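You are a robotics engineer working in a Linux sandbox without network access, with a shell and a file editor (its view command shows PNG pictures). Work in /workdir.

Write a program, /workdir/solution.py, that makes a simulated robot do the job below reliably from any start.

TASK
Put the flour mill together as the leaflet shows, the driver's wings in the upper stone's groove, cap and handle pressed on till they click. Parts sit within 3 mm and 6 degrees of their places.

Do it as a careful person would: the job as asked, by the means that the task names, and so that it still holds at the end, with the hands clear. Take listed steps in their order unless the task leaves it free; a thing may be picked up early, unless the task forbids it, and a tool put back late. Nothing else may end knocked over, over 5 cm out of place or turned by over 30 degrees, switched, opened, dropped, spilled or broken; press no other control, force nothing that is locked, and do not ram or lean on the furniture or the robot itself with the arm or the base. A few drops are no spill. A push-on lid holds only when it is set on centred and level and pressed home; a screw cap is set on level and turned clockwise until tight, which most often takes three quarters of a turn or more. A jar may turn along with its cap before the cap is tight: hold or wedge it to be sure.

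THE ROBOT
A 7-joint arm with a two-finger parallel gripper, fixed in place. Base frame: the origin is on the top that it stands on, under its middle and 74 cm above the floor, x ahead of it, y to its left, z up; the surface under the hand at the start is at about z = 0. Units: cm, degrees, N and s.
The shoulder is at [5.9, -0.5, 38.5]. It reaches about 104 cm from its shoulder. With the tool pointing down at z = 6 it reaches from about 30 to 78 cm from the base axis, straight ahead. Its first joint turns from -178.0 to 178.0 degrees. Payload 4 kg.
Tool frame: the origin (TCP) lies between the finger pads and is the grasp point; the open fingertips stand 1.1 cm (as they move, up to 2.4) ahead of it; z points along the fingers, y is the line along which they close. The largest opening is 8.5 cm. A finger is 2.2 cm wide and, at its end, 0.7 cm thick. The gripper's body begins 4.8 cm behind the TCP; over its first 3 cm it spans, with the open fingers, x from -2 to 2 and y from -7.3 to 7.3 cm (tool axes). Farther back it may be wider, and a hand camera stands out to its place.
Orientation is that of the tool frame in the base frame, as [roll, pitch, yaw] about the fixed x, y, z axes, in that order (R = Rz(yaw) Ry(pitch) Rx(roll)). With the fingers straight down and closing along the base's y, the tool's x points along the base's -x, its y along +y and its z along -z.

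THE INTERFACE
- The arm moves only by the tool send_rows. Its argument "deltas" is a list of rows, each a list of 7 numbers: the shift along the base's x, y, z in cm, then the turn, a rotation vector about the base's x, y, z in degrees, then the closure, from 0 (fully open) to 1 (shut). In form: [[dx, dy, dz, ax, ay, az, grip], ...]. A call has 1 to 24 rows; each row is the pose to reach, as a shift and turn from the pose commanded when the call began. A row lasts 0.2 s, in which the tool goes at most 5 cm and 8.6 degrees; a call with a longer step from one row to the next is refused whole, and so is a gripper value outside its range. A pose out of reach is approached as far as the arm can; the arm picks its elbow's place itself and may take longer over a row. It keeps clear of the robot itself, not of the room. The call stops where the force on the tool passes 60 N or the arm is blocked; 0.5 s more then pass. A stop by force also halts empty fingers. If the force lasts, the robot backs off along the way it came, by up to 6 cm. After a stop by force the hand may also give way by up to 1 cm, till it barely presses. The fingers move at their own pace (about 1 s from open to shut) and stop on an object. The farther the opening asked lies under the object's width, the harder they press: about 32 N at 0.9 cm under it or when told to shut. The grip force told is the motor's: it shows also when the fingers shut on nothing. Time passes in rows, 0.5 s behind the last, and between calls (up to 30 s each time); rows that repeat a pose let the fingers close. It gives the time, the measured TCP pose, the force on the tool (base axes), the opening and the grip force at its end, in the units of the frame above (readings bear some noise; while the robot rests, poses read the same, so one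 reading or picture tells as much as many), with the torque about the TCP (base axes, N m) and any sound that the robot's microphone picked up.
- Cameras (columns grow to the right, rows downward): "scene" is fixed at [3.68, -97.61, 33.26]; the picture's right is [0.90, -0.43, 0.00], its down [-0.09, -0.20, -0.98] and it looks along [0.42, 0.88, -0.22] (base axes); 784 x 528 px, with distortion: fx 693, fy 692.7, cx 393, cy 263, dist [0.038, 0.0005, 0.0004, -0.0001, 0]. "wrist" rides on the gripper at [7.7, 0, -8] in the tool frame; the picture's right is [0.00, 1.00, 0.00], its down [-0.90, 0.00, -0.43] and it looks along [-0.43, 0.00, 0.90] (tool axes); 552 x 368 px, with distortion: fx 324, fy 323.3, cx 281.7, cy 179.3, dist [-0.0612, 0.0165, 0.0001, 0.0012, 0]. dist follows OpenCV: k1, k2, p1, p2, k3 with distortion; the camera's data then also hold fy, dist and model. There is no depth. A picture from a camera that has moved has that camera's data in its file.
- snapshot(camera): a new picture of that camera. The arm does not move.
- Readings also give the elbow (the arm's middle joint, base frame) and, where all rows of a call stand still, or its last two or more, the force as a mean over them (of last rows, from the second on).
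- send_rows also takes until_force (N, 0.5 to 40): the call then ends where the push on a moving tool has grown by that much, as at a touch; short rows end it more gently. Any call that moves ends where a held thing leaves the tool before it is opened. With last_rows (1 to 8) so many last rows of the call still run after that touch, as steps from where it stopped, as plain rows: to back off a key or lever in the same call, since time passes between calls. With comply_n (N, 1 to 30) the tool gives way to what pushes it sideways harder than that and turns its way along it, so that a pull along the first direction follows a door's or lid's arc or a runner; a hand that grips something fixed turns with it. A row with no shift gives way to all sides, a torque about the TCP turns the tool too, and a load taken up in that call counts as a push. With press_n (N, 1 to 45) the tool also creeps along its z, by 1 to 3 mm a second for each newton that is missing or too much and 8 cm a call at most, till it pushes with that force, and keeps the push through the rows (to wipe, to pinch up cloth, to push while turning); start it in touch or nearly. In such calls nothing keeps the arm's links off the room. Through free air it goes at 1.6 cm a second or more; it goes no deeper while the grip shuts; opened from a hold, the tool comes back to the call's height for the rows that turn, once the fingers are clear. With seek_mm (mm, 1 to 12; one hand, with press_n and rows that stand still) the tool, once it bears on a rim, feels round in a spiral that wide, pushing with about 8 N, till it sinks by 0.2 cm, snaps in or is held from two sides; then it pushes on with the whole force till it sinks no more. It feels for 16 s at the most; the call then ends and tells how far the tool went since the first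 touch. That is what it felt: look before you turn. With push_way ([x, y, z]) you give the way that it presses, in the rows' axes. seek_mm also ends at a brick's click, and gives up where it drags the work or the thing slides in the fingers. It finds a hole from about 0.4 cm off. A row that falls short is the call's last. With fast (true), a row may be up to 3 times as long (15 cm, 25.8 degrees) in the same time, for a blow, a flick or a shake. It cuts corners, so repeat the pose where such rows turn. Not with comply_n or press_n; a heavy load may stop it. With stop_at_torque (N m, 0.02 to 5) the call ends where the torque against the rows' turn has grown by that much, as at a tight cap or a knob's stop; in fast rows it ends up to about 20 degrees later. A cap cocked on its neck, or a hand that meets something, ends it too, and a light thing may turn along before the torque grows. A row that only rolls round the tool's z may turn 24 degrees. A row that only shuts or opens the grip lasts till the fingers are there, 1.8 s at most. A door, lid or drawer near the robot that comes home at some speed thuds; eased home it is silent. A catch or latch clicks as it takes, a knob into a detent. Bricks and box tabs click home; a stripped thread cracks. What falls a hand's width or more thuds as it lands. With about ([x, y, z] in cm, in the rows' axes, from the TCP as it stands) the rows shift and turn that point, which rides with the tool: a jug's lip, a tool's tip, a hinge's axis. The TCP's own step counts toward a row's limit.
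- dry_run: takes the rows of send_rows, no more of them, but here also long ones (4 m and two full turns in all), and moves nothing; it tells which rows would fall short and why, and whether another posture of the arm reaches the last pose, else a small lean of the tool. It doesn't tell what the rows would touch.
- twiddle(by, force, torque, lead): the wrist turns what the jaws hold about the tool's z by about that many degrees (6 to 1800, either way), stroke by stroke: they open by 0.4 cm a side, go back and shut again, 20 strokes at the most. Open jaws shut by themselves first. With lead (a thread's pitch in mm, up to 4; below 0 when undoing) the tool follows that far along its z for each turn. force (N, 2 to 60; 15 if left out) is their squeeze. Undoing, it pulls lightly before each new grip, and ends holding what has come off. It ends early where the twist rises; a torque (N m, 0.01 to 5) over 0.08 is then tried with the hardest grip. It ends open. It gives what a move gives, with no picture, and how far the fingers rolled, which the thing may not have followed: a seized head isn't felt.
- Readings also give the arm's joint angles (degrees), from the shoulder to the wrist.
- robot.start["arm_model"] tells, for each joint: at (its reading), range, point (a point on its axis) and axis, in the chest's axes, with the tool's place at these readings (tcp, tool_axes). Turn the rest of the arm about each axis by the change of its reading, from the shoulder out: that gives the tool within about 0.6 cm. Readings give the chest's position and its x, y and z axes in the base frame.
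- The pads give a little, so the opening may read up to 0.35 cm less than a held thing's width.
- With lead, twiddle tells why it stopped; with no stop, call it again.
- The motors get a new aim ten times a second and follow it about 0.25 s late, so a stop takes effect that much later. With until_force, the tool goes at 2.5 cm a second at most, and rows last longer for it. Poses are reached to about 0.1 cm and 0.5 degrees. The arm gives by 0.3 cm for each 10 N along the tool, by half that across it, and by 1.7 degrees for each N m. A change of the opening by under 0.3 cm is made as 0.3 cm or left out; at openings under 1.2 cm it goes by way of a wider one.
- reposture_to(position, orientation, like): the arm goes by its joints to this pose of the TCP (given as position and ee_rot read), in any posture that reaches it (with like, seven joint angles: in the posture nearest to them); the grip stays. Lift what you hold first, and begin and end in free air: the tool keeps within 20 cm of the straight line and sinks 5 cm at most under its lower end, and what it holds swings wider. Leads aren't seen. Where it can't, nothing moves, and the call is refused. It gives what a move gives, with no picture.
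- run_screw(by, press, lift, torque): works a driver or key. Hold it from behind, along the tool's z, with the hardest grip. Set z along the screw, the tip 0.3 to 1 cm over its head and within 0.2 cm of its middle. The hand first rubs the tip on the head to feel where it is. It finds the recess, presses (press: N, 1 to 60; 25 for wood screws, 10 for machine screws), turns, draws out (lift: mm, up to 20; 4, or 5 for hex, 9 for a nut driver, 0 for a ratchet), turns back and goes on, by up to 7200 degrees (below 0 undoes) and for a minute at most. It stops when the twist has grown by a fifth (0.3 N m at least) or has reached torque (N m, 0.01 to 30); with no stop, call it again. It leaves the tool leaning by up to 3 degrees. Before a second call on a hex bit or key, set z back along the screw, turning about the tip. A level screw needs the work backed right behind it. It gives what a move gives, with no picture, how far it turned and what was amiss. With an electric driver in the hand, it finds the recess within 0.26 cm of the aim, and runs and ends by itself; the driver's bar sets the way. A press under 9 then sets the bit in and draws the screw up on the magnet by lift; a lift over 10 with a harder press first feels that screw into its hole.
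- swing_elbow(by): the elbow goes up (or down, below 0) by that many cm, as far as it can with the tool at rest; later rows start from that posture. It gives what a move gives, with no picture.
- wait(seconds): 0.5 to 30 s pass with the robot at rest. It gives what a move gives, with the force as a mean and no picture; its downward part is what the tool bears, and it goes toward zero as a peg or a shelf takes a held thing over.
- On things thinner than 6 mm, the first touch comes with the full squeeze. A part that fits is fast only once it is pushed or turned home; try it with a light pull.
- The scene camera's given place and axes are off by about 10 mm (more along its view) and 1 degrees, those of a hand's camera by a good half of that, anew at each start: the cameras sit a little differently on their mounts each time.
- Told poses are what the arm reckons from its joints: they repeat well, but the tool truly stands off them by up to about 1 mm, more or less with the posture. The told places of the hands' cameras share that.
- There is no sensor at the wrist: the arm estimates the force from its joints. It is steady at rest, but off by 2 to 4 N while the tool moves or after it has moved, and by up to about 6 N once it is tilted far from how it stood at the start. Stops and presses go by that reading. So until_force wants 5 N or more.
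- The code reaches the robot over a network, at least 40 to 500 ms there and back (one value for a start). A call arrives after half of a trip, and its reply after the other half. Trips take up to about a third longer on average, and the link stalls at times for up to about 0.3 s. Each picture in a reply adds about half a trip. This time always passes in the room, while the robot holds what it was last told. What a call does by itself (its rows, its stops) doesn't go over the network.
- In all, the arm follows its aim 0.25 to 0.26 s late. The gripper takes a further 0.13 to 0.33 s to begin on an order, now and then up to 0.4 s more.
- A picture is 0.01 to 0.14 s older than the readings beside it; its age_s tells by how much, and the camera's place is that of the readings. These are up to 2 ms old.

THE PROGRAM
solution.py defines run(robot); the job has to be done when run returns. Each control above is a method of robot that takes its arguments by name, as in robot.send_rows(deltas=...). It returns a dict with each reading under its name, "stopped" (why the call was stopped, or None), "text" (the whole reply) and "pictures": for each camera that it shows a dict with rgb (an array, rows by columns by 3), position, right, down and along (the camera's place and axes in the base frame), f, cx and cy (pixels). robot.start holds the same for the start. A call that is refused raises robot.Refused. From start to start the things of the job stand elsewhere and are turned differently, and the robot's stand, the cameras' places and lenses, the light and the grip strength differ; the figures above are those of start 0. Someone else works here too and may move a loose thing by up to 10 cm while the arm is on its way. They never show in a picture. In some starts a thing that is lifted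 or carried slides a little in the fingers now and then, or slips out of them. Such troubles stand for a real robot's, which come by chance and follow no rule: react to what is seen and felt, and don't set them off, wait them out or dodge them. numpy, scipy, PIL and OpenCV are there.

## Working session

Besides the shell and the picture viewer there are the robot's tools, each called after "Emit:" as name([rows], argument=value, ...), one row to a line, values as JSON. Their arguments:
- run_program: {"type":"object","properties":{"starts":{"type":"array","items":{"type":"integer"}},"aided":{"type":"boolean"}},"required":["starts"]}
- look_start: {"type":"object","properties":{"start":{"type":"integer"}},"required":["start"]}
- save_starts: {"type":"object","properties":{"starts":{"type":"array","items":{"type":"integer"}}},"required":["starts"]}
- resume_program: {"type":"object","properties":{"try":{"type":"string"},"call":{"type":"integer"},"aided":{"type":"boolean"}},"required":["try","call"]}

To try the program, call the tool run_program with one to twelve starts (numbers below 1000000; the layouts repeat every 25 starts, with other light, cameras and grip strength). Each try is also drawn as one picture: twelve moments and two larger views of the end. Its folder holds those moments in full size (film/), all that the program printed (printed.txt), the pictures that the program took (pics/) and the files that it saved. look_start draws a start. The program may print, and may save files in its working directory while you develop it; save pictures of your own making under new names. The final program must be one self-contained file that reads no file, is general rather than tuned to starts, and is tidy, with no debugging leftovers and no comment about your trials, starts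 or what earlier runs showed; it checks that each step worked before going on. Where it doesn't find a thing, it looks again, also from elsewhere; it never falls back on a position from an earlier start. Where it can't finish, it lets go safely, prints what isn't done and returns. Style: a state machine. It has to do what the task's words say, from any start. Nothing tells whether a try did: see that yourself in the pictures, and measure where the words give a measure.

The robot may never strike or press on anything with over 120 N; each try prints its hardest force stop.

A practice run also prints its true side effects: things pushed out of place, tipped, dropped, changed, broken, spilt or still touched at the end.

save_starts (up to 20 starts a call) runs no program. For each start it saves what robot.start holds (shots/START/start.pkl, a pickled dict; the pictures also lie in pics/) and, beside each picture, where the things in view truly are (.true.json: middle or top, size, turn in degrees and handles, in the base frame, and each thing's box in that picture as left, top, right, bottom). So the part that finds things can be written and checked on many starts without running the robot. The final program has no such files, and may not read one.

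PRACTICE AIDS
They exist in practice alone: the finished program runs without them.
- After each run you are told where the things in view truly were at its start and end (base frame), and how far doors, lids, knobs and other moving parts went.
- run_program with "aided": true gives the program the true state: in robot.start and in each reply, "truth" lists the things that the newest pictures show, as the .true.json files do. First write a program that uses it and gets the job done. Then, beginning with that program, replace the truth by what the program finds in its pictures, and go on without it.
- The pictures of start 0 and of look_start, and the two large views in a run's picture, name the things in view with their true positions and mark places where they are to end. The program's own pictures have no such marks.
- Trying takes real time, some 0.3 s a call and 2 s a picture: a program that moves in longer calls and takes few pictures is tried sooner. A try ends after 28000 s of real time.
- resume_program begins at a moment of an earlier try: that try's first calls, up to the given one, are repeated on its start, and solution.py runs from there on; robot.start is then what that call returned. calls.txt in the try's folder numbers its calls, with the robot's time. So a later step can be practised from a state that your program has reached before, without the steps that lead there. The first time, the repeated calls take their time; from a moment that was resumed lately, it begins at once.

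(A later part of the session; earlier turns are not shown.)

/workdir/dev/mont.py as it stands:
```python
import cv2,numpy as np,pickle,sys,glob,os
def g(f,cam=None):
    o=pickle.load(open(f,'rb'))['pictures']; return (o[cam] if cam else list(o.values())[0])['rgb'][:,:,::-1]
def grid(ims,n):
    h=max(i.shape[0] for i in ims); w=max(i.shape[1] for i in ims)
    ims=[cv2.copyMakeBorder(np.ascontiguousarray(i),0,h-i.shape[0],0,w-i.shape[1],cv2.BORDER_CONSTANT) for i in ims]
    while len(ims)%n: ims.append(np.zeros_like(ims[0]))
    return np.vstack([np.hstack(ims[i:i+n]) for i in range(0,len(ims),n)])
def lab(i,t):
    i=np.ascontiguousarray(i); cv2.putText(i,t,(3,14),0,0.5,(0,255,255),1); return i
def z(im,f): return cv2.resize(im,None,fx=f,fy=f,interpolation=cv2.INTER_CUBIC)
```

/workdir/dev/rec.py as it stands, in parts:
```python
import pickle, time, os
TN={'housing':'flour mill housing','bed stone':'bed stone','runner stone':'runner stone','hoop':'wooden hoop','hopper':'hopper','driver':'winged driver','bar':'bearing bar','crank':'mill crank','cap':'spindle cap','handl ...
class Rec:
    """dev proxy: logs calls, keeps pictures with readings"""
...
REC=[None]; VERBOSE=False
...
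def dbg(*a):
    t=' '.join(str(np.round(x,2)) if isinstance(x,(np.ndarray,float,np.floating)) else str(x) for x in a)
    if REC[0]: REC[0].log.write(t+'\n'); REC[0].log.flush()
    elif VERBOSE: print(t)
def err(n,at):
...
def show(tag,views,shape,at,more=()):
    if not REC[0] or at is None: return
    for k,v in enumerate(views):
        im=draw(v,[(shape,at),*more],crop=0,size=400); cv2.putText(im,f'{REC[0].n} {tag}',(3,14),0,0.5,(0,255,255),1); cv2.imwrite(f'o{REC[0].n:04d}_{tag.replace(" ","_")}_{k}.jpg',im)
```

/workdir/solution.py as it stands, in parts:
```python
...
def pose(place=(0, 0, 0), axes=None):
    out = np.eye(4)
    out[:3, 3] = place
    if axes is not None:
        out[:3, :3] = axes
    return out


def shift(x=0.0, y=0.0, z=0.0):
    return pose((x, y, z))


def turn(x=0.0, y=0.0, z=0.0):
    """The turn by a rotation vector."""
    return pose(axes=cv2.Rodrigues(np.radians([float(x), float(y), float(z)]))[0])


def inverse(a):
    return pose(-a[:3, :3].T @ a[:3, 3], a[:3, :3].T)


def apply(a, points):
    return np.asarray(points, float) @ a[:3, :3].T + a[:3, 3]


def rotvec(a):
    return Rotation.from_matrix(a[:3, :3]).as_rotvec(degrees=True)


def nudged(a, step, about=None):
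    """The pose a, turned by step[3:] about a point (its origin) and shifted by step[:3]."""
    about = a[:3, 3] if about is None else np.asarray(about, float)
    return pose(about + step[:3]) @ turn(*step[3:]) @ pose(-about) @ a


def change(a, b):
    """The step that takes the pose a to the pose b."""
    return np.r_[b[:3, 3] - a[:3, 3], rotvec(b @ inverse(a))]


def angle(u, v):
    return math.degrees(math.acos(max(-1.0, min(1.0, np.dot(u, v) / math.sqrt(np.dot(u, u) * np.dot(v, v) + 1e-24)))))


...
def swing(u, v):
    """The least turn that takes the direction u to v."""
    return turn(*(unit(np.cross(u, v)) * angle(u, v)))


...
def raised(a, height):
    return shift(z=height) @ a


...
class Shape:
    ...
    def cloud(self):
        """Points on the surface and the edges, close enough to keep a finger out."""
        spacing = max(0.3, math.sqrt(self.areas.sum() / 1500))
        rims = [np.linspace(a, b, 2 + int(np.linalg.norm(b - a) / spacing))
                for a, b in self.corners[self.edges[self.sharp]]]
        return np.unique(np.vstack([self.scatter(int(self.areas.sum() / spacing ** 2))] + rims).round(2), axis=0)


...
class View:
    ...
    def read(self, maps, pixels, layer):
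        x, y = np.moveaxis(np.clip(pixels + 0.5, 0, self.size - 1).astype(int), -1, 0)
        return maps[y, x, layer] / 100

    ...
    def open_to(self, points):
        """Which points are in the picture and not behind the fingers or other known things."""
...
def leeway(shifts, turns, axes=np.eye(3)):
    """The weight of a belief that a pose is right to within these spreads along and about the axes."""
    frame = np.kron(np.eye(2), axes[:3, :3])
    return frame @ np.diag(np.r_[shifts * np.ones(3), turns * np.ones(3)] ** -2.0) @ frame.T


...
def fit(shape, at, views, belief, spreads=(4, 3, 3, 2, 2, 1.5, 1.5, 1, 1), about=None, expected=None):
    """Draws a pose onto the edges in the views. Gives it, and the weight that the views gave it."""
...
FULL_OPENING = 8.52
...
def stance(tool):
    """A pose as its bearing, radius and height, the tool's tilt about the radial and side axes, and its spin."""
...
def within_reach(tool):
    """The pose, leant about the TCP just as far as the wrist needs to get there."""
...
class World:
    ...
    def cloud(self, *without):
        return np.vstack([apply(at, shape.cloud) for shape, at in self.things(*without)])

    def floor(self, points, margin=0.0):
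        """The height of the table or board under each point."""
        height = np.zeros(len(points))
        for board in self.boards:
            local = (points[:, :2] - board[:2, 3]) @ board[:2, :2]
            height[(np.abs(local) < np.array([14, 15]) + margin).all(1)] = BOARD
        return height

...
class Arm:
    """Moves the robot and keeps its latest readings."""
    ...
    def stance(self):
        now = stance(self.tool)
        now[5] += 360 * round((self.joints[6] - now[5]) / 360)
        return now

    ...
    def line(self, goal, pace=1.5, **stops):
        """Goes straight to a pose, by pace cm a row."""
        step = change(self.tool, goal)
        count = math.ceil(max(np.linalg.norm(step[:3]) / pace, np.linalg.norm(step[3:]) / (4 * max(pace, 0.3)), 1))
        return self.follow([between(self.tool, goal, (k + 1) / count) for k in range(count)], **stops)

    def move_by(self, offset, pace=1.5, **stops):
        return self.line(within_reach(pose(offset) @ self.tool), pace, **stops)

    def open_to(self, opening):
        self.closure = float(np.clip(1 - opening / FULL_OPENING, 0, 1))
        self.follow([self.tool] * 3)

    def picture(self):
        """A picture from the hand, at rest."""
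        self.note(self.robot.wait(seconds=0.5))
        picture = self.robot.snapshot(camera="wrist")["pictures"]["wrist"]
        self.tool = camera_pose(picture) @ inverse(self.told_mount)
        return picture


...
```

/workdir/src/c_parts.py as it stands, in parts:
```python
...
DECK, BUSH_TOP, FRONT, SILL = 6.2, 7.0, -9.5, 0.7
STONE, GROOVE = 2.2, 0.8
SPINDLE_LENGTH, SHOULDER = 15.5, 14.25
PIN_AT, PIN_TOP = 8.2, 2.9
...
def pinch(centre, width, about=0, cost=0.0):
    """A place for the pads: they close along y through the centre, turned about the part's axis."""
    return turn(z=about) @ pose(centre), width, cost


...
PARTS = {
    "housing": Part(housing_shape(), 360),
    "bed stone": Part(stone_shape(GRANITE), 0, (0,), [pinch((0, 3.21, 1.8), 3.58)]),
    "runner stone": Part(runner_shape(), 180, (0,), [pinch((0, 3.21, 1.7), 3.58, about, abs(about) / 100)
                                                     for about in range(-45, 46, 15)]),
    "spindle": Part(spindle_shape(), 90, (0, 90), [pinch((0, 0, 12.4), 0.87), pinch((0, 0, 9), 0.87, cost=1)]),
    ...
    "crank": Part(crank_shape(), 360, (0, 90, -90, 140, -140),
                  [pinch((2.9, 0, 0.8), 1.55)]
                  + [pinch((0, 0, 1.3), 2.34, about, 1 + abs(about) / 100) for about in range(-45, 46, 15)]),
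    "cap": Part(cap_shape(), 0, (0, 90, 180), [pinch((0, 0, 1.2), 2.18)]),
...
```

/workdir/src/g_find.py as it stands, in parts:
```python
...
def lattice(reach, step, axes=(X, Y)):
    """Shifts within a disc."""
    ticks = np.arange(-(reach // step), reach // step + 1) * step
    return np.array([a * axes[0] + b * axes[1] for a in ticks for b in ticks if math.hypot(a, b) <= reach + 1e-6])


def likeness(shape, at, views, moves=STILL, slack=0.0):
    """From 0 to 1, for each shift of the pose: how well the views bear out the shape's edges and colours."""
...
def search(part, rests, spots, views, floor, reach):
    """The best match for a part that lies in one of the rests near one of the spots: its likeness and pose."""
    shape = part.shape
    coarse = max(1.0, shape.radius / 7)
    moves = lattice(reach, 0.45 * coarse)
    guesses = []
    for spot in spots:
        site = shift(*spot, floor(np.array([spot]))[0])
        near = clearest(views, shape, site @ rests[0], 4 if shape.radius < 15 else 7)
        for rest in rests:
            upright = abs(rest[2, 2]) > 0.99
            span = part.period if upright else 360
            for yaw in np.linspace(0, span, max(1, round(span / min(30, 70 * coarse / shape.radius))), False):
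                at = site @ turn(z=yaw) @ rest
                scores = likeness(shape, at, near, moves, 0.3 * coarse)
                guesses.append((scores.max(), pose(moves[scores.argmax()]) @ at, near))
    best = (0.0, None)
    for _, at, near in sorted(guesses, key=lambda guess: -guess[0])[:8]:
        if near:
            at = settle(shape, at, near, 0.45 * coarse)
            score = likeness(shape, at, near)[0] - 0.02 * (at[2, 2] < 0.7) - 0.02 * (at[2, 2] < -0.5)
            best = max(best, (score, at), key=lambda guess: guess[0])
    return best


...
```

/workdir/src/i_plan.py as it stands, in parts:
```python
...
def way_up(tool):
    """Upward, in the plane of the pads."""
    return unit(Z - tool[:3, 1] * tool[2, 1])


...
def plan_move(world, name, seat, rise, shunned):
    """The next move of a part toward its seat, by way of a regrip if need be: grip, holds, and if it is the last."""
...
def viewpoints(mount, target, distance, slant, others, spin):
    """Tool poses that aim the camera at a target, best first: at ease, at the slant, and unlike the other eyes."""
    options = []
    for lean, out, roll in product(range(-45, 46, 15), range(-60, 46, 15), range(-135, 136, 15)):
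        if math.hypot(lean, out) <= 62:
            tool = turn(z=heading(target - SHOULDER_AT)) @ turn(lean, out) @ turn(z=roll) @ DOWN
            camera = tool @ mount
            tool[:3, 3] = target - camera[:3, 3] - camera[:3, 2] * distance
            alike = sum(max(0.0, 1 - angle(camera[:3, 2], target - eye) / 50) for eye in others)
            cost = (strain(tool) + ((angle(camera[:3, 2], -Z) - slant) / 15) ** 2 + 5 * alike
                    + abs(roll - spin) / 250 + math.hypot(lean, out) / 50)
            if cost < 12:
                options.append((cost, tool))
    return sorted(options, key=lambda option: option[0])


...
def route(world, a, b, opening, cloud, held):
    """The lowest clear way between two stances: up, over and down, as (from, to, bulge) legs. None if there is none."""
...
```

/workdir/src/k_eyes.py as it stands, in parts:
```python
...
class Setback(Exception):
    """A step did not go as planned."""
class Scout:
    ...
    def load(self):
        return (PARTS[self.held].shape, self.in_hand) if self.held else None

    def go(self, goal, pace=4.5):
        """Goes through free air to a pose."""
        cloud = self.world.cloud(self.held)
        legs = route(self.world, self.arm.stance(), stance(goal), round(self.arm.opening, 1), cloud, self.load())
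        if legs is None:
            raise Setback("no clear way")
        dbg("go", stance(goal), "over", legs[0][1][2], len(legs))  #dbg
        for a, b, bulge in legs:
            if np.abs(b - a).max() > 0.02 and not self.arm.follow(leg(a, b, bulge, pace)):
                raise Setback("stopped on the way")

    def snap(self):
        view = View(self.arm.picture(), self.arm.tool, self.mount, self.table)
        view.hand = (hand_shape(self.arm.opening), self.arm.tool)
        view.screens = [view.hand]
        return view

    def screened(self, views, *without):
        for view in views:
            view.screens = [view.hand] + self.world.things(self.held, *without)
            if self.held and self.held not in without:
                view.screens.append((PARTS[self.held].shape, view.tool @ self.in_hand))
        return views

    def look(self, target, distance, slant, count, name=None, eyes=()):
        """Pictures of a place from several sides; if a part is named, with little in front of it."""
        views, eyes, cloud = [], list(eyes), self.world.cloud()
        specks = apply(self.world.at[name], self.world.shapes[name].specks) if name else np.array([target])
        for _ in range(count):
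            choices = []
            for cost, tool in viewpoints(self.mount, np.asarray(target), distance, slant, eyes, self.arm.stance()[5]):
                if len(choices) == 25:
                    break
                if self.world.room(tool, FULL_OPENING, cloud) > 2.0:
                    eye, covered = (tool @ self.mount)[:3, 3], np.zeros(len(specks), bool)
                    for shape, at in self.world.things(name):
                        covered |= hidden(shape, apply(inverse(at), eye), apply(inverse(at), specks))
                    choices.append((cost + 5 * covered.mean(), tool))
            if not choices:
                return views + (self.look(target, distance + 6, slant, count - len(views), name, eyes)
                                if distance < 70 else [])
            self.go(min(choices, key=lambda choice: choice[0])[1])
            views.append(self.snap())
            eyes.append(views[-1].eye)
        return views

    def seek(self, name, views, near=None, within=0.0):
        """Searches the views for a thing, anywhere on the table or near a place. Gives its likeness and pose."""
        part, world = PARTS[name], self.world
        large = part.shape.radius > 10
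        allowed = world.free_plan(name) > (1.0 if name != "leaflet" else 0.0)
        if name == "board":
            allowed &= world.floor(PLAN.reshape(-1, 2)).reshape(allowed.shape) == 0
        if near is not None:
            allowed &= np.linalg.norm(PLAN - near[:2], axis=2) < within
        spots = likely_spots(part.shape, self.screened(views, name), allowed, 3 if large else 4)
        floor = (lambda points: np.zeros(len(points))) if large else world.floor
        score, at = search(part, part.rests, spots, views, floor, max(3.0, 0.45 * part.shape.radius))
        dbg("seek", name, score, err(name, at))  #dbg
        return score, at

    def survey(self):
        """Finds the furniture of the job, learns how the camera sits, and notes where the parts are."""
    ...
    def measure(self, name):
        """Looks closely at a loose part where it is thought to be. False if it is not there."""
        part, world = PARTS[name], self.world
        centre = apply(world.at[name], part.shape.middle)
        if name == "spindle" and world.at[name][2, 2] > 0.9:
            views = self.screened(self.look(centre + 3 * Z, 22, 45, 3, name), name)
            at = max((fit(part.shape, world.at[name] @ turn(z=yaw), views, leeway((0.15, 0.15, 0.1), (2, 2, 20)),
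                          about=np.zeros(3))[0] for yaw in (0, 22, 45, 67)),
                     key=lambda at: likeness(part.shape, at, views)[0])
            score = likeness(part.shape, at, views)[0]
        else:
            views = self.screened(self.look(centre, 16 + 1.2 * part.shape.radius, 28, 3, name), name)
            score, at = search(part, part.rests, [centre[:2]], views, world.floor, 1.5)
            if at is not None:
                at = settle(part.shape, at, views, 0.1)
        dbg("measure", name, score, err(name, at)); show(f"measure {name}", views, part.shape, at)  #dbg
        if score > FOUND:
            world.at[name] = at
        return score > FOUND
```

```bash
cd /workdir && python - <<'E'
s=open('src/i_plan.py').read()
s=s.replace("target - eye) / 50)","target - eye) / 42)").replace("math.hypot(lean, out) / 50)","(math.hypot(lean, out) / 30) ** 2)")
open('src/i_plan.py','w').write(s)

s=open('src/g_find.py').read()
a=s.index("    best = (0.0, None)\n    for _, at, near in sorted")
s=s[:a]+'''    fitted = [(settle(shape, at, near, 0.45 * coarse), near)
              for _, at, near in sorted(guesses, key=lambda guess: -guess[0])[:8] if near]
    return max(((merit(shape, at, near, floor), at) for at, near in fitted), key=lambda guess: guess[0],
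               default=(0.0, None))


def merit(shape, at, views, floor):
    """The likeness, less something for a pose that is unusual, or that floats or sinks into the floor."""
    points = apply(at, shape.cloud)
    sunk, floating = (floor(points, -0.4) - points[:, 2]).max(), (points[:, 2] - floor(points, 0.4)).min()
    amiss = min(max(sunk - 0.25, floating - 0.25, 0), 1) if shape.radius < 10 else 0
    return likeness(shape, at, views)[0] - 0.15 * amiss - 0.02 * (at[2, 2] < 0.7) - 0.02 * (at[2, 2] < -0.5)


def narrowing(doubt, view, point):
    """The spreads, in pixels, by which to draw in a pose that is in doubt by some cm."""
    widest = max(2.0, doubt * view.focal[0] / np.linalg.norm(view.eye - point))
    return np.geomspace(widest, 1.0, 5 + int(widest))


def settle(shape, at, views, doubt):
    """Fits a thing that lies loose, and may be tipped over a board's edge."""
    tips = 10 if shape.radius < 10 else 0.3
    belief = leeway((2, 2, 0.5), (tips, tips, 15))
    return fit(shape, at, views, belief, narrowing(doubt, views[0], at[:3, 3]))[0]


def polish(shape, at, views, floor):
    """Tries the fit again from poses near by, and stands the thing level if that fits as well."""
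    tip, lift = min(15.0, 35 / shape.radius), 0.4
    steps = np.vstack([np.zeros(6), np.diag([0, 0, lift, tip, tip, 0])[2:5], -np.diag([0, 0, lift, tip, tip, 0])[2:5]])
    tries = [settle(shape, nudged(at, step, apply(at, shape.middle)), views, 0.15) for step in steps]
    score, at = max(((merit(shape, at, views, floor), at) for at in tries), key=lambda guess: guess[0])
    if angle(at[:3, 2], Z) < tip:
        level = nudged(at, np.r_[0, 0, 0, rotvec(swing(at[:3, 2], Z))], apply(at, shape.middle))
        level = fit(shape, level, views, leeway((1, 1, 0.15), (0.02, 0.02, 10)), (2, 1.5, 1, 1))[0]
        under = floor(apply(level, shape.cloud), 0.0)
        if merit(shape, level, views, floor) > score - (0.04 if under.mean() > 0.6 * under.max() or not under.any() else 0):
            at = level
    return score, at
'''
s=s.replace("floor(np.array([spot]))[0]","floor(np.array([spot]), 0.0)[0]")
open('src/g_find.py','w').write(s)

s=open('src/k_eyes.py').read()
s=s.replace("(lambda points: np.zeros(len(points)))","(lambda points, margin: np.zeros(len(points)))")
s=s.replace('''                at = settle(part.shape, at, views, 0.1)
''','''                score, at = polish(part.shape, at, views, world.floor)
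''')
s=s.replace('''        cloud = self.world.cloud(self.held)
        legs = route(self.world, self.arm.stance(), stance(goal), round(self.arm.opening, 1), cloud, self.load())
        if legs is None:
''','''        legs = self.way_to(goal)
        if legs is None:
''').replace('''    def go(self, goal, pace=4.5):''','''    def way_to(self, goal):
        return route(self.world, self.arm.stance(), stance(goal), round(self.arm.opening, 1),
                     self.world.cloud(self.held), self.load())

    def go(self, goal, pace=4.5):''')
s=s.replace('''            if not choices:
                return''','''            choices.sort(key=lambda choice: choice[0])
            goal = next((tool for _, tool in choices[:6] if self.way_to(tool)), None)
            if goal is None:
                return''').replace("            self.go(min(choices, key=lambda choice: choice[0])[1])\n","            self.go(goal)\n")
open('src/k_eyes.py','w').write(s)
s=open('src/c_parts.py').read()
s=s.replace('''                  [pinch((2.9, 0, 0.8), 1.55)]
                  + [pinch((0, 0, 1.3), 2.34, about, 1 + abs(about) / 100) for about in range(-45, 46, 15)]),''','''                  [pinch((0, 0, 1.2), 2.34, about, abs(about) / 100) for about in range(-45, 46, 15)]
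                  + [pinch((2.9, 0, 0.7), 1.55, cost=1.5), (shift(3.3, 0, 0.4) @ turn(x=90), 0.8, 0.5),
                     (shift(PIN_AT, 0, 1.9) @ turn(z=90), 0.78, 2.0), (shift(0, 0, 1.3) @ turn(z=90), 2.34, 2.0)]),''')
open('src/c_parts.py','w').write(s)
E
cat > src/n_job.py <<'E'


# ----------------------------------------------------------------------------
# The job, as a state machine
# ----------------------------------------------------------------------------

# seat: the part's pose in the mill's frame. entry: how far above the seat it first meets what guides it.
Step = namedtuple("Step", "name seat entry guide")
SPINDLE_FOOT = 4.0
SPINDLE_TIP = SPINDLE_FOOT + SPINDLE_LENGTH
STEPS = [
    Step("bed stone", shift(z=DECK), BUSH_TOP - DECK, "housing"),
    Step("runner stone", shift(z=DECK + STONE), 0.0, "housing"),
    Step("spindle", shift(z=SPINDLE_FOOT), DECK + 2 * STONE - SPINDLE_FOOT, "housing"),
    Step("driver", shift(z=9.6), SPINDLE_TIP - 9.6, "spindle"),
    Step("spring", shift(z=12.0), SPINDLE_TIP - 12.0, "spindle"),
    Step("hoop", shift(z=DECK), SPINDLE_TIP - DECK, "housing"),
    Step("hopper", shift(z=11.0), SPINDLE_TIP - 11.0, "hoop"),
    Step("bar", shift(z=14.9), SPINDLE_TIP - 14.9, "spindle"),
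    Step("crank", shift(z=16.6), SPINDLE_TIP - 16.6, "spindle"),
    Step("cap", shift(z=18.2), SPINDLE_TIP - 18.2, "spindle"),
    Step("handle", shift(PIN_AT, 0, 17.4), PIN_TOP - 0.8, "crank"),
    Step("drawer", shift(0, FRONT, SILL), 0.0, "housing"),
]
HOVER = 1.2


class Job(Scout):
    def __init__(self, robot):
        super().__init__(robot)
        self.done = []
        self.tries = 0
        self.shunned = []
        self.grip = self.source = self.target = None
        self.last_move = True

    @property
    def step(self):
        return STEPS[len(self.done)]

    @property
    def seat(self):
        return self.world.at["housing"] @ self.step.seat

    def run(self, state="start"):
        while state != "end":
            dbg("==", state, self.step.name if len(self.done) < len(STEPS) else ""); checkpoint(self, state)  #dbg
            state = getattr(self, state)()

    def start(self):
        self.survey()
        return "locate"

    def locate(self):
        if len(self.done) >= LIMIT: return "end"  #dbg
        if not self.measure(self.step.name):
            raise Setback("not there")
        return "plan"

    def plan(self):
        move = plan_move(self.world, self.step.name, self.seat, self.step.entry + HOVER, self.shunned)
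        if move is None:
            raise Setback("no grip will do")
        self.grip, self.source, self.target, self.last_move = move
        dbg("plan", self.grip.cost, self.grip.tool[:3, 3], self.source.cost, stance(self.source.tool), self.source.opening, self.target.cost, stance(self.target.tool), self.target.opening, self.last_move)  #dbg
        return "pick"

    def pick(self):
        name, arm, grip = self.step.name, self.arm, self.grip
        shape, at = PARTS[name].shape, self.source.at
        up = way_up(self.source.tool)
        self.go(within_reach(pose(up * 5) @ self.source.tool))
        arm.open_to(self.source.opening)
        views = self.screened([self.snap()], name)
        at = fit(shape, at, views, leeway((0.1, 0.1, 0.04), (0.3, 0.3, 1)), (3, 2, 1.5, 1, 1))[0]
        dbg("before pick", likeness(shape, at, views), change(self.source.at, at)); show("pick", views, shape, at)  #dbg
        if likeness(shape, at, views)[0] < 0.25:
            raise Setback("it has moved")
        tool = at @ grip.tool
        arm.line(pose(up * 2.5) @ tool, 1.0)
        if not arm.line(tool, 0.4, until_force=8):
            raise Setback("the fingers met something")
        arm.line(tool)
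        arm.open_to(0)
        off = apply(inverse(arm.tool), tool[:3, 3])
        self.held, self.in_hand = name, shift(off[0], 0, off[2]) @ inverse(grip.tool)
        dbg("gripped", arm.opening, grip.width, off)  #dbg
        arm.move_by(up * 4.5, 0.6)
        self.see_held()
        return "carry"

    def see_held(self):
        """Finds how the part sits between the pads. Gives the picture."""
        shape, view = PARTS[self.held].shape, self.snap()
        views, centre = self.screened([view], self.held), self.grip.centre
        before = view.tool @ self.in_hand
        moves, guesses = lattice(0.9, 0.15, (view.tool[:3, 0], view.tool[:3, 2])), []
        for tip in np.arange(-4, 5) * min(6.0, 20 / shape.radius):
            at = nudged(before, np.r_[0, 0, 0, view.tool[:3, 1] * tip], apply(before, centre))
            scores = likeness(shape, at, views, moves, 0.08) - 0.05 * np.linalg.norm(moves, axis=1) - 0.002 * abs(tip)
            guesses.append((scores.max(), pose(moves[scores.argmax()]) @ at))
        belief = leeway((0.2, 0.05, 0.12), (2, 3, 3), view.tool)
        tries = [fit(shape, at, views, belief, (3, 3, 2, 2, 1.5, 1, 1), centre, expected)[0]
                 for at, expected in [(before, before)] + [(at, at) for _, at in sorted(guesses, key=lambda g: -g[0])[:2]]]
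        scores = [likeness(shape, at, views)[0] for at in tries]
        at = tries[int(np.argmax(scores + np.array([0.03, 0, 0])))]
        self.in_hand = inverse(view.tool) @ at
        dbg("held", np.array(scores), change(self.grip_frame(inverse(self.grip.tool)), self.grip_frame(self.in_hand)), err(self.held, at)); show("held", views, shape, at)  #dbg
        return view

    def grip_frame(self, in_hand):  #dbg
        return in_hand @ pose(self.grip.centre)  #dbg

    def carry(self):
        self.go(within_reach(raised(self.target.at, self.step.entry + HOVER) @ inverse(self.in_hand)), 3.0)
        return "align"

    def align(self):
        for _ in range(3):
            view = self.see_held()
            goal = raised(self.target.at, self.step.entry + HOVER) @ inverse(self.in_hand)
            step = change(self.arm.tool @ self.in_hand, goal @ self.in_hand)
            dbg("align", step)  #dbg
            self.arm.line(goal, 0.5)
            if np.linalg.norm(step[:2]) < 0.15 and np.linalg.norm(step[3:]) < 1.5:
                break
        return "insert"

    def insert(self):
        arm = self.arm
        goal = self.target.at @ inverse(self.in_hand)
        free = arm.line(raised(goal, 1.2), 0.4, until_force=6)
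        dbg("insert", free, change(goal, arm.tool))  #dbg
        if free:
            free = arm.line(raised(goal, -0.8), 0.1, until_force=6)
            dbg("insert", free, change(goal, arm.tool))  #dbg
        return "release"

    def release(self):
        arm, name = self.arm, self.held
        self.world.at[name] = arm.tool @ self.in_hand
        arm.open_to(self.target.opening)
        self.held = None
        arm.move_by(way_up(arm.tool) * 5, 0.8)
        arm.open_to(FULL_OPENING)
        return "check"

    def check(self):
        name, world = self.step.name, self.world
        shape = PARTS[name].shape
        views = self.screened(self.look(apply(world.at[name], shape.middle), 24, 35, 3, name), name)
        at = world.at[name] = fit(shape, world.at[name], views, leeway(0.3, 3))[0]
        dbg("check", likeness(shape, at, views), change(np.eye(4), inverse(world.at["housing"]) @ at), err(name, at)); show("check", views, shape, at)  #dbg
        self.done.append(name)
        return "locate"


def run(robot):
    robot = REC[0] = Rec(robot)  #dbg
    if RESUME: return resume(robot)  #dbg
    Job(robot).run()
E
cat >> dev/rec.py <<'E'
def checkpoint(job,state):
    d={k:v for k,v in job.__dict__.items() if k not in('arm','world')}
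    for k,v in d.items():
        if isinstance(v,tuple) and hasattr(v,'_fields'): d[k]=('NT',type(v).__name__,tuple(v))
    d['shunned']=[]
    w={k:v for k,v in job.world.__dict__.items() if k!='shapes'}; a={k:v for k,v in job.arm.__dict__.items() if k!='robot'}
    pickle.dump((state,d,w,a,REC[0].truth),open(f'ck{REC[0].n:04d}.pkl','wb'))
def resume(robot):
    state,d,w,a,T=pickle.load(open(f'/workdir/runs/{RESUME[0]}/ck{RESUME[1]:04d}.pkl','rb')); robot.n=RESUME[1]; robot.truth={**T,**robot.truth}
    job=Job.__new__(Job); job.world=World(); job.world.__dict__.update(w); job.arm=Arm.__new__(Arm); job.arm.__dict__.update(a); job.arm.robot=robot
    for k,v in d.items(): setattr(job,k,globals()[v[1]](*v[2]) if isinstance(v,tuple) and len(v)==3 and v[0]=='NT' else v)
    if 'experiment' in globals(): return experiment(job,state)
    job.run(RESUME[2] if len(RESUME)>2 else state)
E
cat > dev/build.sh <<'E'
#!/bin/bash
# usage: build.sh LIMIT [RESUME-tuple] [extra file]
cd /workdir
{ cat src/[a-z]_*.py dev/rec.py; echo "LIMIT=${1:-99}"; echo "RESUME=${2:-None}"; [ -n "$3" ] && cat "$3"; } > solution.py
python -c "exec(open('solution.py').read())" && echo built
E
chmod +x dev/build.sh; dev/build.sh 3
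```

```text
built
```

Emit:
run_program(starts=[0], aided=true)

```text
start 0: the program crashed; ended at 455 s after 190 calls; force stops 0; side effects: none; picture: runs/011_start0/film.png
truly, at the start (base frame, cm): flour mill housing middle [51.8, -12.3, 3.5], turned 39.0 degrees; bed stone middle [39.0, -34.7, 2.1], turned 135.0 degrees; runner stone middle [29.1, -43.5, 2.1], turned 49.0 degrees; wooden hoop middle [15.0, -24.5, 3.4], turned -156.0 degrees; flour drawer middle [31.4, -20.1, 2.9], turned 120.0 degrees; spindle middle [67.5, 19.4, 8.8], turned 45.0 degrees; winged driver middle [70.4, -5.1, 2.2], turned -32.0 degrees; short spring middle [83.7, 9.4, 2.6], turned 114.0 degrees; hopper middle [60.8, 7.8, 3.3], turned 45.0 degrees; bearing bar middle [77.5, -1.9, 1.5], turned -76.0 degrees; mill crank middle [77.8, 9.9, 2.5], turned 45.0 degrees; crank handle middle [87.8, 3.3, 2.1], turned -103.0 degrees; spindle cap middle [74.8, 14.7, 2.0], turned 37.0 degrees; flour mill leaflet middle [34.4, 11.0, 13.3], turned 45.0 degrees; hopper board middle [71.1, 7.4, 1.9], turned 45.0 degrees
truly, at the end (base frame, cm): flour mill housing middle [51.8, -12.3, 3.5], turned 39.0 degrees; bed stone middle [50.9, -11.3, 7.3], turned -50.0 degrees; runner stone middle [51.1, -11.4, 9.5], turned -138.0 degrees; wooden hoop middle [15.0, -24.5, 3.4], turned -156.0 degrees; flour drawer middle [31.4, -20.1, 2.9], turned 120.0 degrees; spindle middle [66.6, 16.1, 8.8], turned 44.0 degrees; winged driver middle [70.4, -5.1, 2.2], turned -32.0 degrees; short spring middle [83.6, 9.4, 2.6], turned 114.0 degrees; hopper middle [60.8, 7.8, 3.3], turned 45.0 degrees; bearing bar middle [77.5, -1.9, 1.5], turned -76.0 degrees; mill crank middle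 [77.8, 9.9, 2.5], turned 45.0 degrees; crank handle middle [87.8, 3.3, 2.1], turned -103.0 degrees; spindle cap middle [74.8, 14.7, 2.0], turned 37.0 degrees; hopper board middle [71.1, 7.4, 1.9], turned 45.0 degrees; flour mill leaflet middle [34.4, 11.0, 13.3], turned 45.0 degrees
Traceback (most recent call last):
  File "solution.py", line 1471, in run
    Job(robot).run()
    ~~~~~~~~~~~~~~^^
  File "solution.py", line 1358, in run
    state = getattr(self, state)()
  File "solution.py", line 1425, in carry
    self.go(within_reach(raised(self.target.at, self.step.entry + HOVER) @ inverse(self.in_hand)), 3.0)
    ~~~~~~~^^^^^^^^^^^^^^^^^^^^^^^^^^^^^^^^^^^^^^^^^^^^^^^^^^^^^^^^^^^^^^^^^^^^^^^^^^^^^^^^^^^^^^^^^^^^
  File "solution.py", line 1166, in go
    raise Setback("stopped on the way")
<run_path>.Setback: stopped on the way
```

```bash
cd /workdir && cat > dev/ov.py <<'E'
import sys,glob,cv2
from mont import grid
run=sys.argv[1]; pats=sys.argv[2].split(','); n=int(sys.argv[3]) if len(sys.argv)>3 else 5; lo=int(sys.argv[4]) if len(sys.argv)>4 else 0; hi=int(sys.argv[5]) if len(sys.argv)>5 else 9999
fs=[f for f in sorted(glob.glob(f'/workdir/runs/{run}/o*.jpg')) if any(p in f.split('/')[-1] for p in pats) and lo<=int(f.split('/')[-1][1:5])<=hi]
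cv2.imwrite('/workdir/tmp/m.png',grid([cv2.resize(cv2.imread(f),(330,330),interpolation=cv2.INTER_AREA) if n>4 else cv2.imread(f) for f in fs[:20]],n))
E
sed -n '/== locate bed/,$p' runs/011_start0/log.txt | grep -v 'snap$\|wait sec' | sed 's/ q=\[[^]]*\]//; s/\[.mean force[^]]*\].\]//' | cut -c1-200; cd dev; python ov.py 011_start0 held,pick,measure_spindle 5
```

```text
== locate bed stone
go [-43.66  47.05  14.93   0.     0.   102.23] over 14.93 1
  [77]  21x[-14.74,-47.76,-14.92,-0.0,0.05,-69.14,0.0] p=[40.06,-32.47,14.87] F=[0.9,-0.5,-0.2] w=8.52  
go [-46.89  50.23  14.93   0.     0.   -14.54] over 14.93 1
  [80]  24x[0.26,-4.03,0.04,-0.25,0.1,-114.04,0.0] p=[40.34,-36.49,14.98] F=[1.0,0.6,-0.8] w=8.52  
  [81]  4x[0.0,-0.21,0.0,-0.01,-0.01,-5.94,0.0] p=[40.41,-36.69,14.91] F=[1.6,0.2,-0.3] w=8.52  
go [ -48.74   46.33   14.93    0.      0.   -132.69] over 14.93 1
  [84]  24x[-3.66,1.69,-0.01,-0.31,0.2,-114.29,0.0] p=[36.72,-35.03,14.94] F=[0.2,-0.6,-0.8] w=8.52  
  [85]  4x[-0.19,0.09,-0.0,-0.01,-0.01,-5.95,0.0] p=[36.54,-34.92,14.99] F=[1.3,-0.6,-0.2] w=8.52  
measure bed stone 0.65 at [ 38.97 -34.7    2.13] yaw 1.4 tilt 0.0 ERR [-0.03  0.    0.03] y0.0 t0
== plan bed stone
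plan 0.6 [0.   3.21 3.5 ] 0.05 [-44.49  50.59   4.53  -0.     0.   -59.14] 5.58 0.73 [-13.65  43.19   9.71  -0.    -0.02  83.02] 5.58 True
== pick bed stone
go [-44.49  50.59   9.53  -0.     0.   -59.14] over 9.53 1
  [88]  18x[5.59,-0.52,-5.46,-0.05,-0.31,77.83,0.0] p=[42.09,-35.42,9.46] F=[0.1,-0.1,0.5] w=8.52  
  [89]  3x[0.0,0.0,0.0,0.0,0.0,0.0,0.35] p=[42.1,-35.43,9.46] F=[0.2,-0.1,0.6] w=5.64  
before pick [0.57] [-0.03 -0.01  0.02  0.07 -0.   -0.02]
  [92]  3x[-0.01,-0.07,-2.43,0.03,-0.01,0.37,0.35] p=[42.13,-35.53,7.05] F=[0.2,-0.6,0.3] w=5.64  
  [93]  7x[-0.06,0.06,-2.51,0.07,-0.0,-0.15,0.35] until_force=8 p=[42.02,-35.41,4.52] F=[-0.3,0.7,-0.1] w=5.64  
  [94]  1x[0.05,-0.06,0.02,0.07,-0.0,-0.15,0.35] p=[42.07,-35.53,4.51] F=[-0.3,0.1,0.1] w=5.64  
  [95]  3x[0.0,0.0,0.0,0.0,0.0,0.0,1.0] p=[42.11,-35.52,4.62] F=[-0.9,1.7,2.5] w=3.53  
gripped 3.53 3.58 [-0.04  0.06  0.08]
  [96]  8x[0.0,-0.0,4.5,0.0,0.0,0.0,1.0] p=[42.11,-35.47,9.07] F=[-0.2,0.3,-2.0] w=3.53  
held [0.52 0.52 0.46] [ 0.02  0.04  0.07 -0.33 -0.59 -0.32] at [ 38.91 -34.7    6.62] yaw -103.2 tilt 0.8 ERR [-0.09 -0.    0.12] y0.0 t1
== carry bed stone
go [-13.71  43.16  11.77   0.63   0.24  82.75] over 15.07 3
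  [99]  4x[0.0,0.0,6.0,0.0,0.0,-0.0,1.0] p=[42.05,-35.49,15.12] F=[0.3,-0.6,-4.9] w=3.53  
  [100]  24x[5.61,16.65,-0.05,0.31,-0.65,112.91,1.0] p=[47.69,-18.88,15.03] F=[-0.2,0.4,-4.7] w=3.53  
  [101]  16x[0.27,8.62,0.0,0.21,-0.52,59.62,1.0] p=[47.95,-10.25,15.06] F=[0.9,0.5,-5.0] w=3.53  
  [102]  2x[-0.02,0.02,-3.29,0.17,-0.37,0.14,1.0] p=[47.95,-10.26,11.7] F=[1.7,0.0,-4.0] w=3.53  
== align bed stone
held [0.46 0.46 0.46] [ 0.02  0.03  0.17  0.37 -0.67 -0.44] at [ 50.92 -11.33   9.11] yaw 69.3 tilt 0.7 ERR [-0.08  0.07  0.11] y0.0 t-0
align [ 0.07 -0.01  0.2  -0.48 -0.56  0.04]
  [105]  1x[0.04,0.02,0.16,-0.48,-0.56,0.04,1.0] p=[47.97,-10.17,11.86] F=[1.2,0.3,-4.3] w=3.53  
== insert bed stone
  [106]  2x[-0.05,-0.05,-0.78,0.02,0.11,0.03,1.0] until_force=6 p=[47.92,-10.27,11.03] F=[0.2,0.0,-5.1] w=3.53  
insert True [-0.   -0.05  1.15 -0.02 -0.11 -0.03]
  [107]  20x[0.0,0.05,-1.95,0.02,0.11,0.03,1.0] until_force=6 p=[47.92,-10.19,9.98] F=[-0.3,0.6,-2.4] w=3.53 stopped in row 16: the force on the tool changed by as much as was asked; the commanded pos
insert False [-0.    0.03  0.1  -0.17  0.05 -0.02]
== release bed stone
  [108]  3x[0.0,0.0,0.0,0.0,0.0,0.0,0.35] p=[47.92,-10.19,9.97] F=[-0.2,0.2,-0.3] w=5.59  
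  [109]  7x[-0.03,0.01,5.0,0.0,0.0,0.0,0.35] p=[47.94,-10.23,14.97] F=[1.7,-0.2,-2.0] w=5.59  
  [110]  3x[0.0,0.0,0.0,0.0,0.0,0.0,0.0] p=[47.94,-10.23,14.96] F=[1.8,-0.1,-2.0] w=8.47  
== check bed stone
go [-10.55  50.8   21.24   0.93  14.97  71.44] over 21.24 1
  [111]  7x[8.0,0.93,6.28,2.35,15.35,-7.91,0.0] p=[55.92,-9.21,21.3] F=[-0.3,-0.3,0.5] w=8.47  
go [-10.39  40.97  20.93  -0.97 -14.97 116.28] over 20.93 1
  [114]  18x[-9.51,1.82,-0.34,-7.11,-27.55,45.51,0.0] p=[46.41,-7.48,20.89] F=[0.8,-1.7,0.2] w=8.47  
go [-19.11  49.72  21.24  14.94   1.31 -10.  ] over 21.24 1
  [117]  24x[4.94,-6.14,0.26,27.17,11.11,-95.79,0.0] p=[51.31,-13.62,21.2] F=[1.4,0.9,0.1] w=8.47  
  [118]  13x[1.64,-2.63,0.1,8.26,9.97,-35.77,0.0] p=[52.95,-16.2,21.27] F=[1.6,-1.2,0.6] w=8.47  
check [0.6] [-0.04  0.1   6.24  0.18  0.01 29.81] at [ 50.89 -11.28   7.35] yaw 69.2 tilt 0.2 ERR [-0.01  0.02  0.05] y0.0 t0
== locate runner stone
go [-62.47  51.62  14.91   0.     0.   -14.55] over 14.91 1
  [121]  15x[-23.05,-29.66,-6.4,-12.37,9.48,-47.62,0.0] p=[29.93,-45.92,14.9] F=[0.5,-0.7,-0.1] w=8.47  
go [-59.32  48.42  14.91   0.     0.   102.3 ] over 14.91 1
  [124]  24x[0.79,3.99,0.04,-0.21,-0.16,114.13,0.0] p=[30.69,-41.92,14.96] F=[1.9,0.1,-1.1] w=8.47  
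  [125]  4x[0.03,0.21,0.0,-0.01,0.0,5.95,0.0] p=[30.72,-41.68,14.88] F=[0.4,-0.1,-1.0] w=8.47  
go [ -64.27   47.7    14.91    0.      0.   -132.75] over 14.91 1
  [128]  24x[-1.58,-0.57,0.01,0.43,0.24,-96.12,0.0] p=[29.21,-42.29,14.93] F=[1.4,-0.1,0.2] w=8.47  
  [129]  24x[-2.23,-0.69,0.01,0.24,0.17,-134.29,0.0] p=[26.98,-42.91,14.91] F=[0.7,0.6,0.0] w=8.47  
  [130]  7x[-0.16,-0.04,0.0,-0.0,0.01,-9.46,0.0] p=[26.79,-42.97,14.92] F=[0.5,-0.6,-0.3] w=8.47  
measure runner stone 0.44 at [ 29.07 -43.44   2.13] yaw 43.8 tilt 0.0 ERR [-0.03  0.06  0.03] y-5.2 t0
== plan runner stone
plan 0.6 [0.   3.21 3.4 ] 0.05 [-63.11  46.1    4.43   0.     0.   -73.08] 5.58 0.05 [-16.37  49.    11.81  -0.    -0.02  55.73] 5.58 True
== pick runner stone
go [-63.11  46.1    9.43   0.     0.   -73.08] over 9.43 1
  [133]  14x[0.07,1.85,-5.53,-0.14,0.4,60.27,0.0] p=[26.81,-41.14,9.4] F=[0.8,-0.5,-1.0] w=8.47  
  [134]  3x[0.0,0.0,0.0,0.0,0.0,0.0,0.35] p=[26.81,-41.14,9.39] F=[0.7,-0.5,-1.0] w=5.59  
before pick [0.33] [ 0.02  0.    0.01 -0.   -0.02  0.11]
  [137]  3x[0.06,-0.0,-2.46,0.19,-0.33,0.52,0.35] p=[26.92,-41.15,6.9] F=[2.1,0.5,-0.6] w=5.59  
  [138]  7x[-0.06,0.03,-2.47,-0.07,0.33,0.03,0.35] until_force=8 p=[26.81,-41.05,4.44] F=[2.0,-0.3,-0.2] w=5.59  
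  [139]  1x[0.05,-0.07,-0.01,-0.22,-0.09,-0.07,0.35] p=[26.91,-41.23,4.53] F=[1.3,-0.6,-0.3] w=5.59  
  [140]  3x[0.0,0.0,0.0,0.0,0.0,0.0,1.0] p=[26.89,-41.19,4.48] F=[1.5,0.6,-0.9] w=3.55  
gripped 3.55 3.58 [-0.03  0.07  0.05]
  [141]  8x[0.0,-0.0,4.5,0.0,0.0,0.0,1.0] p=[26.87,-41.15,8.95] F=[0.3,0.3,-4.2] w=3.55  
held [0.28 0.28 0.33] [ 0.02 -0.   -0.15 -1.28  3.15 -2.  ] at [ 29.11 -43.39   6.68] yaw 46.0 tilt 3.5 ERR [0.01 0.11 0.18] y-2.0 t3
== carry runner stone
go [-16.33  49.06  12.86  -1.83   2.85  53.69] over 14.9 3
  [144]  4x[0.0,0.0,6.0,0.0,-0.0,0.0,1.0] p=[26.9,-41.19,15.0] F=[1.4,-0.7,-4.3] w=3.55  
  [145]  24x[19.1,14.69,-0.1,2.17,1.46,109.63,1.0] p=[46.0,-26.48,14.82] F=[-0.3,0.3,-4.0] w=3.55  
  [146]  17x[7.09,12.7,0.0,2.14,1.52,63.66,1.0] p=[53.06,-13.81,14.84] F=[0.3,-1.4,-4.7] w=3.55  
  [147]  2x[0.02,0.01,-1.98,-0.47,-0.02,0.22,1.0] p=[53.13,-13.79,12.86] F=[1.0,-0.1,-3.6] w=3.55  
== align runner stone
held [0.35 0.37 0.37] [ 0.1   0.01 -0.12 -1.4   2.95 -2.57] at [ 50.93 -11.28  10.67] yaw -139.8 tilt 0.4 ERR [-0.07  0.02  0.07] y-1.8 t-4
align [ 0.05 -0.04  0.04  0.33 -0.16 -0.86]
  [150]  1x[0.0,-0.09,0.03,0.33,-0.16,-0.86,1.0] p=[53.08,-13.86,12.93] F=[0.3,0.0,-4.8] w=3.55  
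== insert runner stone
  [151]  1x[-0.06,0.02,-0.04,0.13,0.19,0.22,1.0] until_force=6 p=[53.11,-13.88,12.85] F=[0.7,0.2,-4.3] w=3.55  
insert True [ 0.09 -0.04  1.16 -0.07  0.23  0.37]
  [152]  20x[-0.09,0.04,-1.96,0.07,-0.23,-0.37,1.0] until_force=6 p=[53.01,-13.87,12.05] F=[0.0,-0.1,-3.2] w=3.55 stopped in row 12: the force on the tool changed by as much as was asked; the commande
insert False [-0.01 -0.03  0.36 -0.03  0.01 -0.13]
== release runner stone
  [153]  3x[0.0,0.0,0.0,0.0,0.0,0.0,0.35] p=[53.0,-13.87,12.04] F=[0.4,0.0,-1.6] w=5.59  
  [154]  7x[0.07,-0.09,5.0,0.0,0.0,0.0,0.35] p=[53.07,-13.91,17.05] F=[0.6,-1.8,-1.7] w=5.64  
  [155]  3x[0.0,0.0,0.0,0.0,0.0,0.0,0.0] p=[53.07,-13.9,17.05] F=[0.5,-1.8,-1.7] w=8.52  
== check runner stone
go [-10.95  51.57  23.5    0.84  14.98  56.78] over 23.5 1
  [156]  5x[3.56,4.1,6.45,5.82,11.11,8.88,0.0] p=[56.6,-9.8,23.51] F=[0.1,-0.5,-0.4] w=8.52  
go [ -9.99  41.73  23.59  -1.09 -14.96 100.83] over 23.59 1
  [159]  18x[-9.45,2.53,0.06,-7.25,-27.57,45.29,0.0] p=[47.17,-7.29,23.53] F=[0.6,-0.3,-0.2] w=8.52  
go [-20.08  49.54  23.5   14.92   1.54 -24.09] over 23.5 1
  [162]  24x[4.13,-6.84,0.0,26.89,10.91,-95.61,0.0] p=[51.34,-14.14,23.57] F=[2.0,0.2,-0.2] w=8.52  
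  [163]  13x[1.27,-2.9,0.0,8.29,9.77,-35.71,0.0] p=[52.57,-17.09,23.54] F=[0.6,-0.7,-0.8] w=8.52  
check [0.6] [   0.05   -0.      8.42   -0.18    0.42 -176.96] at [ 51.02 -11.3    9.53] yaw -137.6 tilt 0.3 ERR [-0.08  0.1   0.03] y0.4 t0
== locate spindle
go [ 13.56  66.56  23.54  14.96   1.07 -40.93] over 23.54 1
  [166]  16x[18.17,32.6,-0.04,-0.15,3.95,17.23,0.0] p=[70.71,15.62,23.52] F=[1.6,-0.1,-0.4] w=8.52  
go [ 22.49  63.96  23.36 -14.95   1.27 100.14] over 23.36 1
  [169]  24x[-3.26,5.54,-0.12,-10.16,-12.06,91.56,0.0] p=[67.51,21.08,23.46] F=[0.5,0.3,-0.5] w=8.52  
  [170]  18x[-2.31,3.28,-0.08,-12.09,4.88,57.74,0.0] p=[65.18,24.4,23.31] F=[1.9,-0.4,0.0] w=8.52  
go [  12.63   60.68   22.7    16.25  -13.64 -115.  ] over 22.7 1
  [173]  24x[0.26,-3.9,-0.22,16.57,-11.6,-76.27,0.0] p=[65.45,20.47,23.05] F=[0.4,0.5,-0.2] w=8.52  
  [174]  24x[-0.1,-6.18,-0.35,25.71,12.49,-124.08,0.0] p=[65.37,14.29,22.74] F=[0.6,-1.2,-1.8] w=8.52  
  [175]  12x[-0.08,-1.04,-0.06,6.43,5.4,-20.12,0.0] p=[65.25,13.29,22.63] F=[1.3,-0.5,0.4] w=8.52  
measure spindle 0.45 at [67.48 19.51  8.79] yaw 133.2 tilt 0.2 ERR [-0.02  0.11 -0.01] y-1.8 t0
== plan spindle
plan 0.0 [ 0.    0.   13.62] 0.0 [ 17.59  64.49  14.67   0.14  -0.1  -64.41] 2.87 0.0 [-14.14  46.38  17.63  -0.    -0.02 -36.5 ] 2.87 True
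== pick spindle
go [ 17.58  64.48  19.67   0.14  -0.1  -64.4 ] over 19.67 1
  [178]  18x[2.24,6.15,-3.01,-22.26,-0.2,54.55,0.0] p=[67.53,19.46,19.7] F=[0.5,-0.9,-0.2] w=8.52  
  [179]  3x[0.0,0.0,0.0,0.0,0.0,0.0,0.66] p=[67.52,19.45,19.68] F=[0.4,-0.8,-0.2] w=2.93  
before pick [0.36] [-0.03 -0.01  0.   -0.02 -0.07  0.  ]
  [182]  3x[-0.01,-0.01,-2.52,0.03,0.03,0.25,0.66] p=[67.51,19.43,17.17] F=[1.7,-1.0,0.1] w=2.93  
  [183]  7x[-0.08,0.05,-2.5,0.07,-0.05,-0.31,0.66] until_force=8 p=[67.37,19.46,14.65] F=[-0.4,1.0,-1.1] w=2.93  
  [184]  1x[0.06,0.02,0.02,-0.34,0.11,0.19,0.66] p=[67.44,19.5,14.7] F=[0.4,-0.1,-1.9] w=2.93  
  [185]  3x[0.0,0.0,0.0,0.0,0.0,0.0,1.0] p=[67.45,19.5,14.71] F=[0.4,-0.1,-1.8] w=0.89  
gripped 0.89 0.87 [-0.    0.02  0.04]
  [186]  8x[-0.01,-0.01,4.5,0.0,0.0,0.0,1.0] p=[67.47,19.47,19.25] F=[1.4,-0.5,-1.9] w=0.89  
held [0.3  0.34 0.29] [0.02 0.03 0.16 0.02 2.88 0.23] at [67.58 19.32 13.15] yaw 133.2 tilt 2.9 ERR [ 0.08 -0.08 -0.05] y-0.8 t3
== carry spindle
go [-14.14  46.44  25.59   1.69   2.31 -36.26] over 28.18 3
  [189]  5x[-0.0,-0.0,9.0,-0.0,0.0,-0.0,1.0] p=[67.45,19.47,28.24] F=[1.5,-1.3,-1.8] w=0.89  
  [190]  22x[-16.42,-30.82,-0.06,2.14,1.9,-3.8,1.0] p=[65.89,12.63,28.12] F=[1.1,-0.6,1.3] w=0.0 stopped in row 7: the held thing left the tool; the commanded pose is now the measured one ['heard: thu
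```

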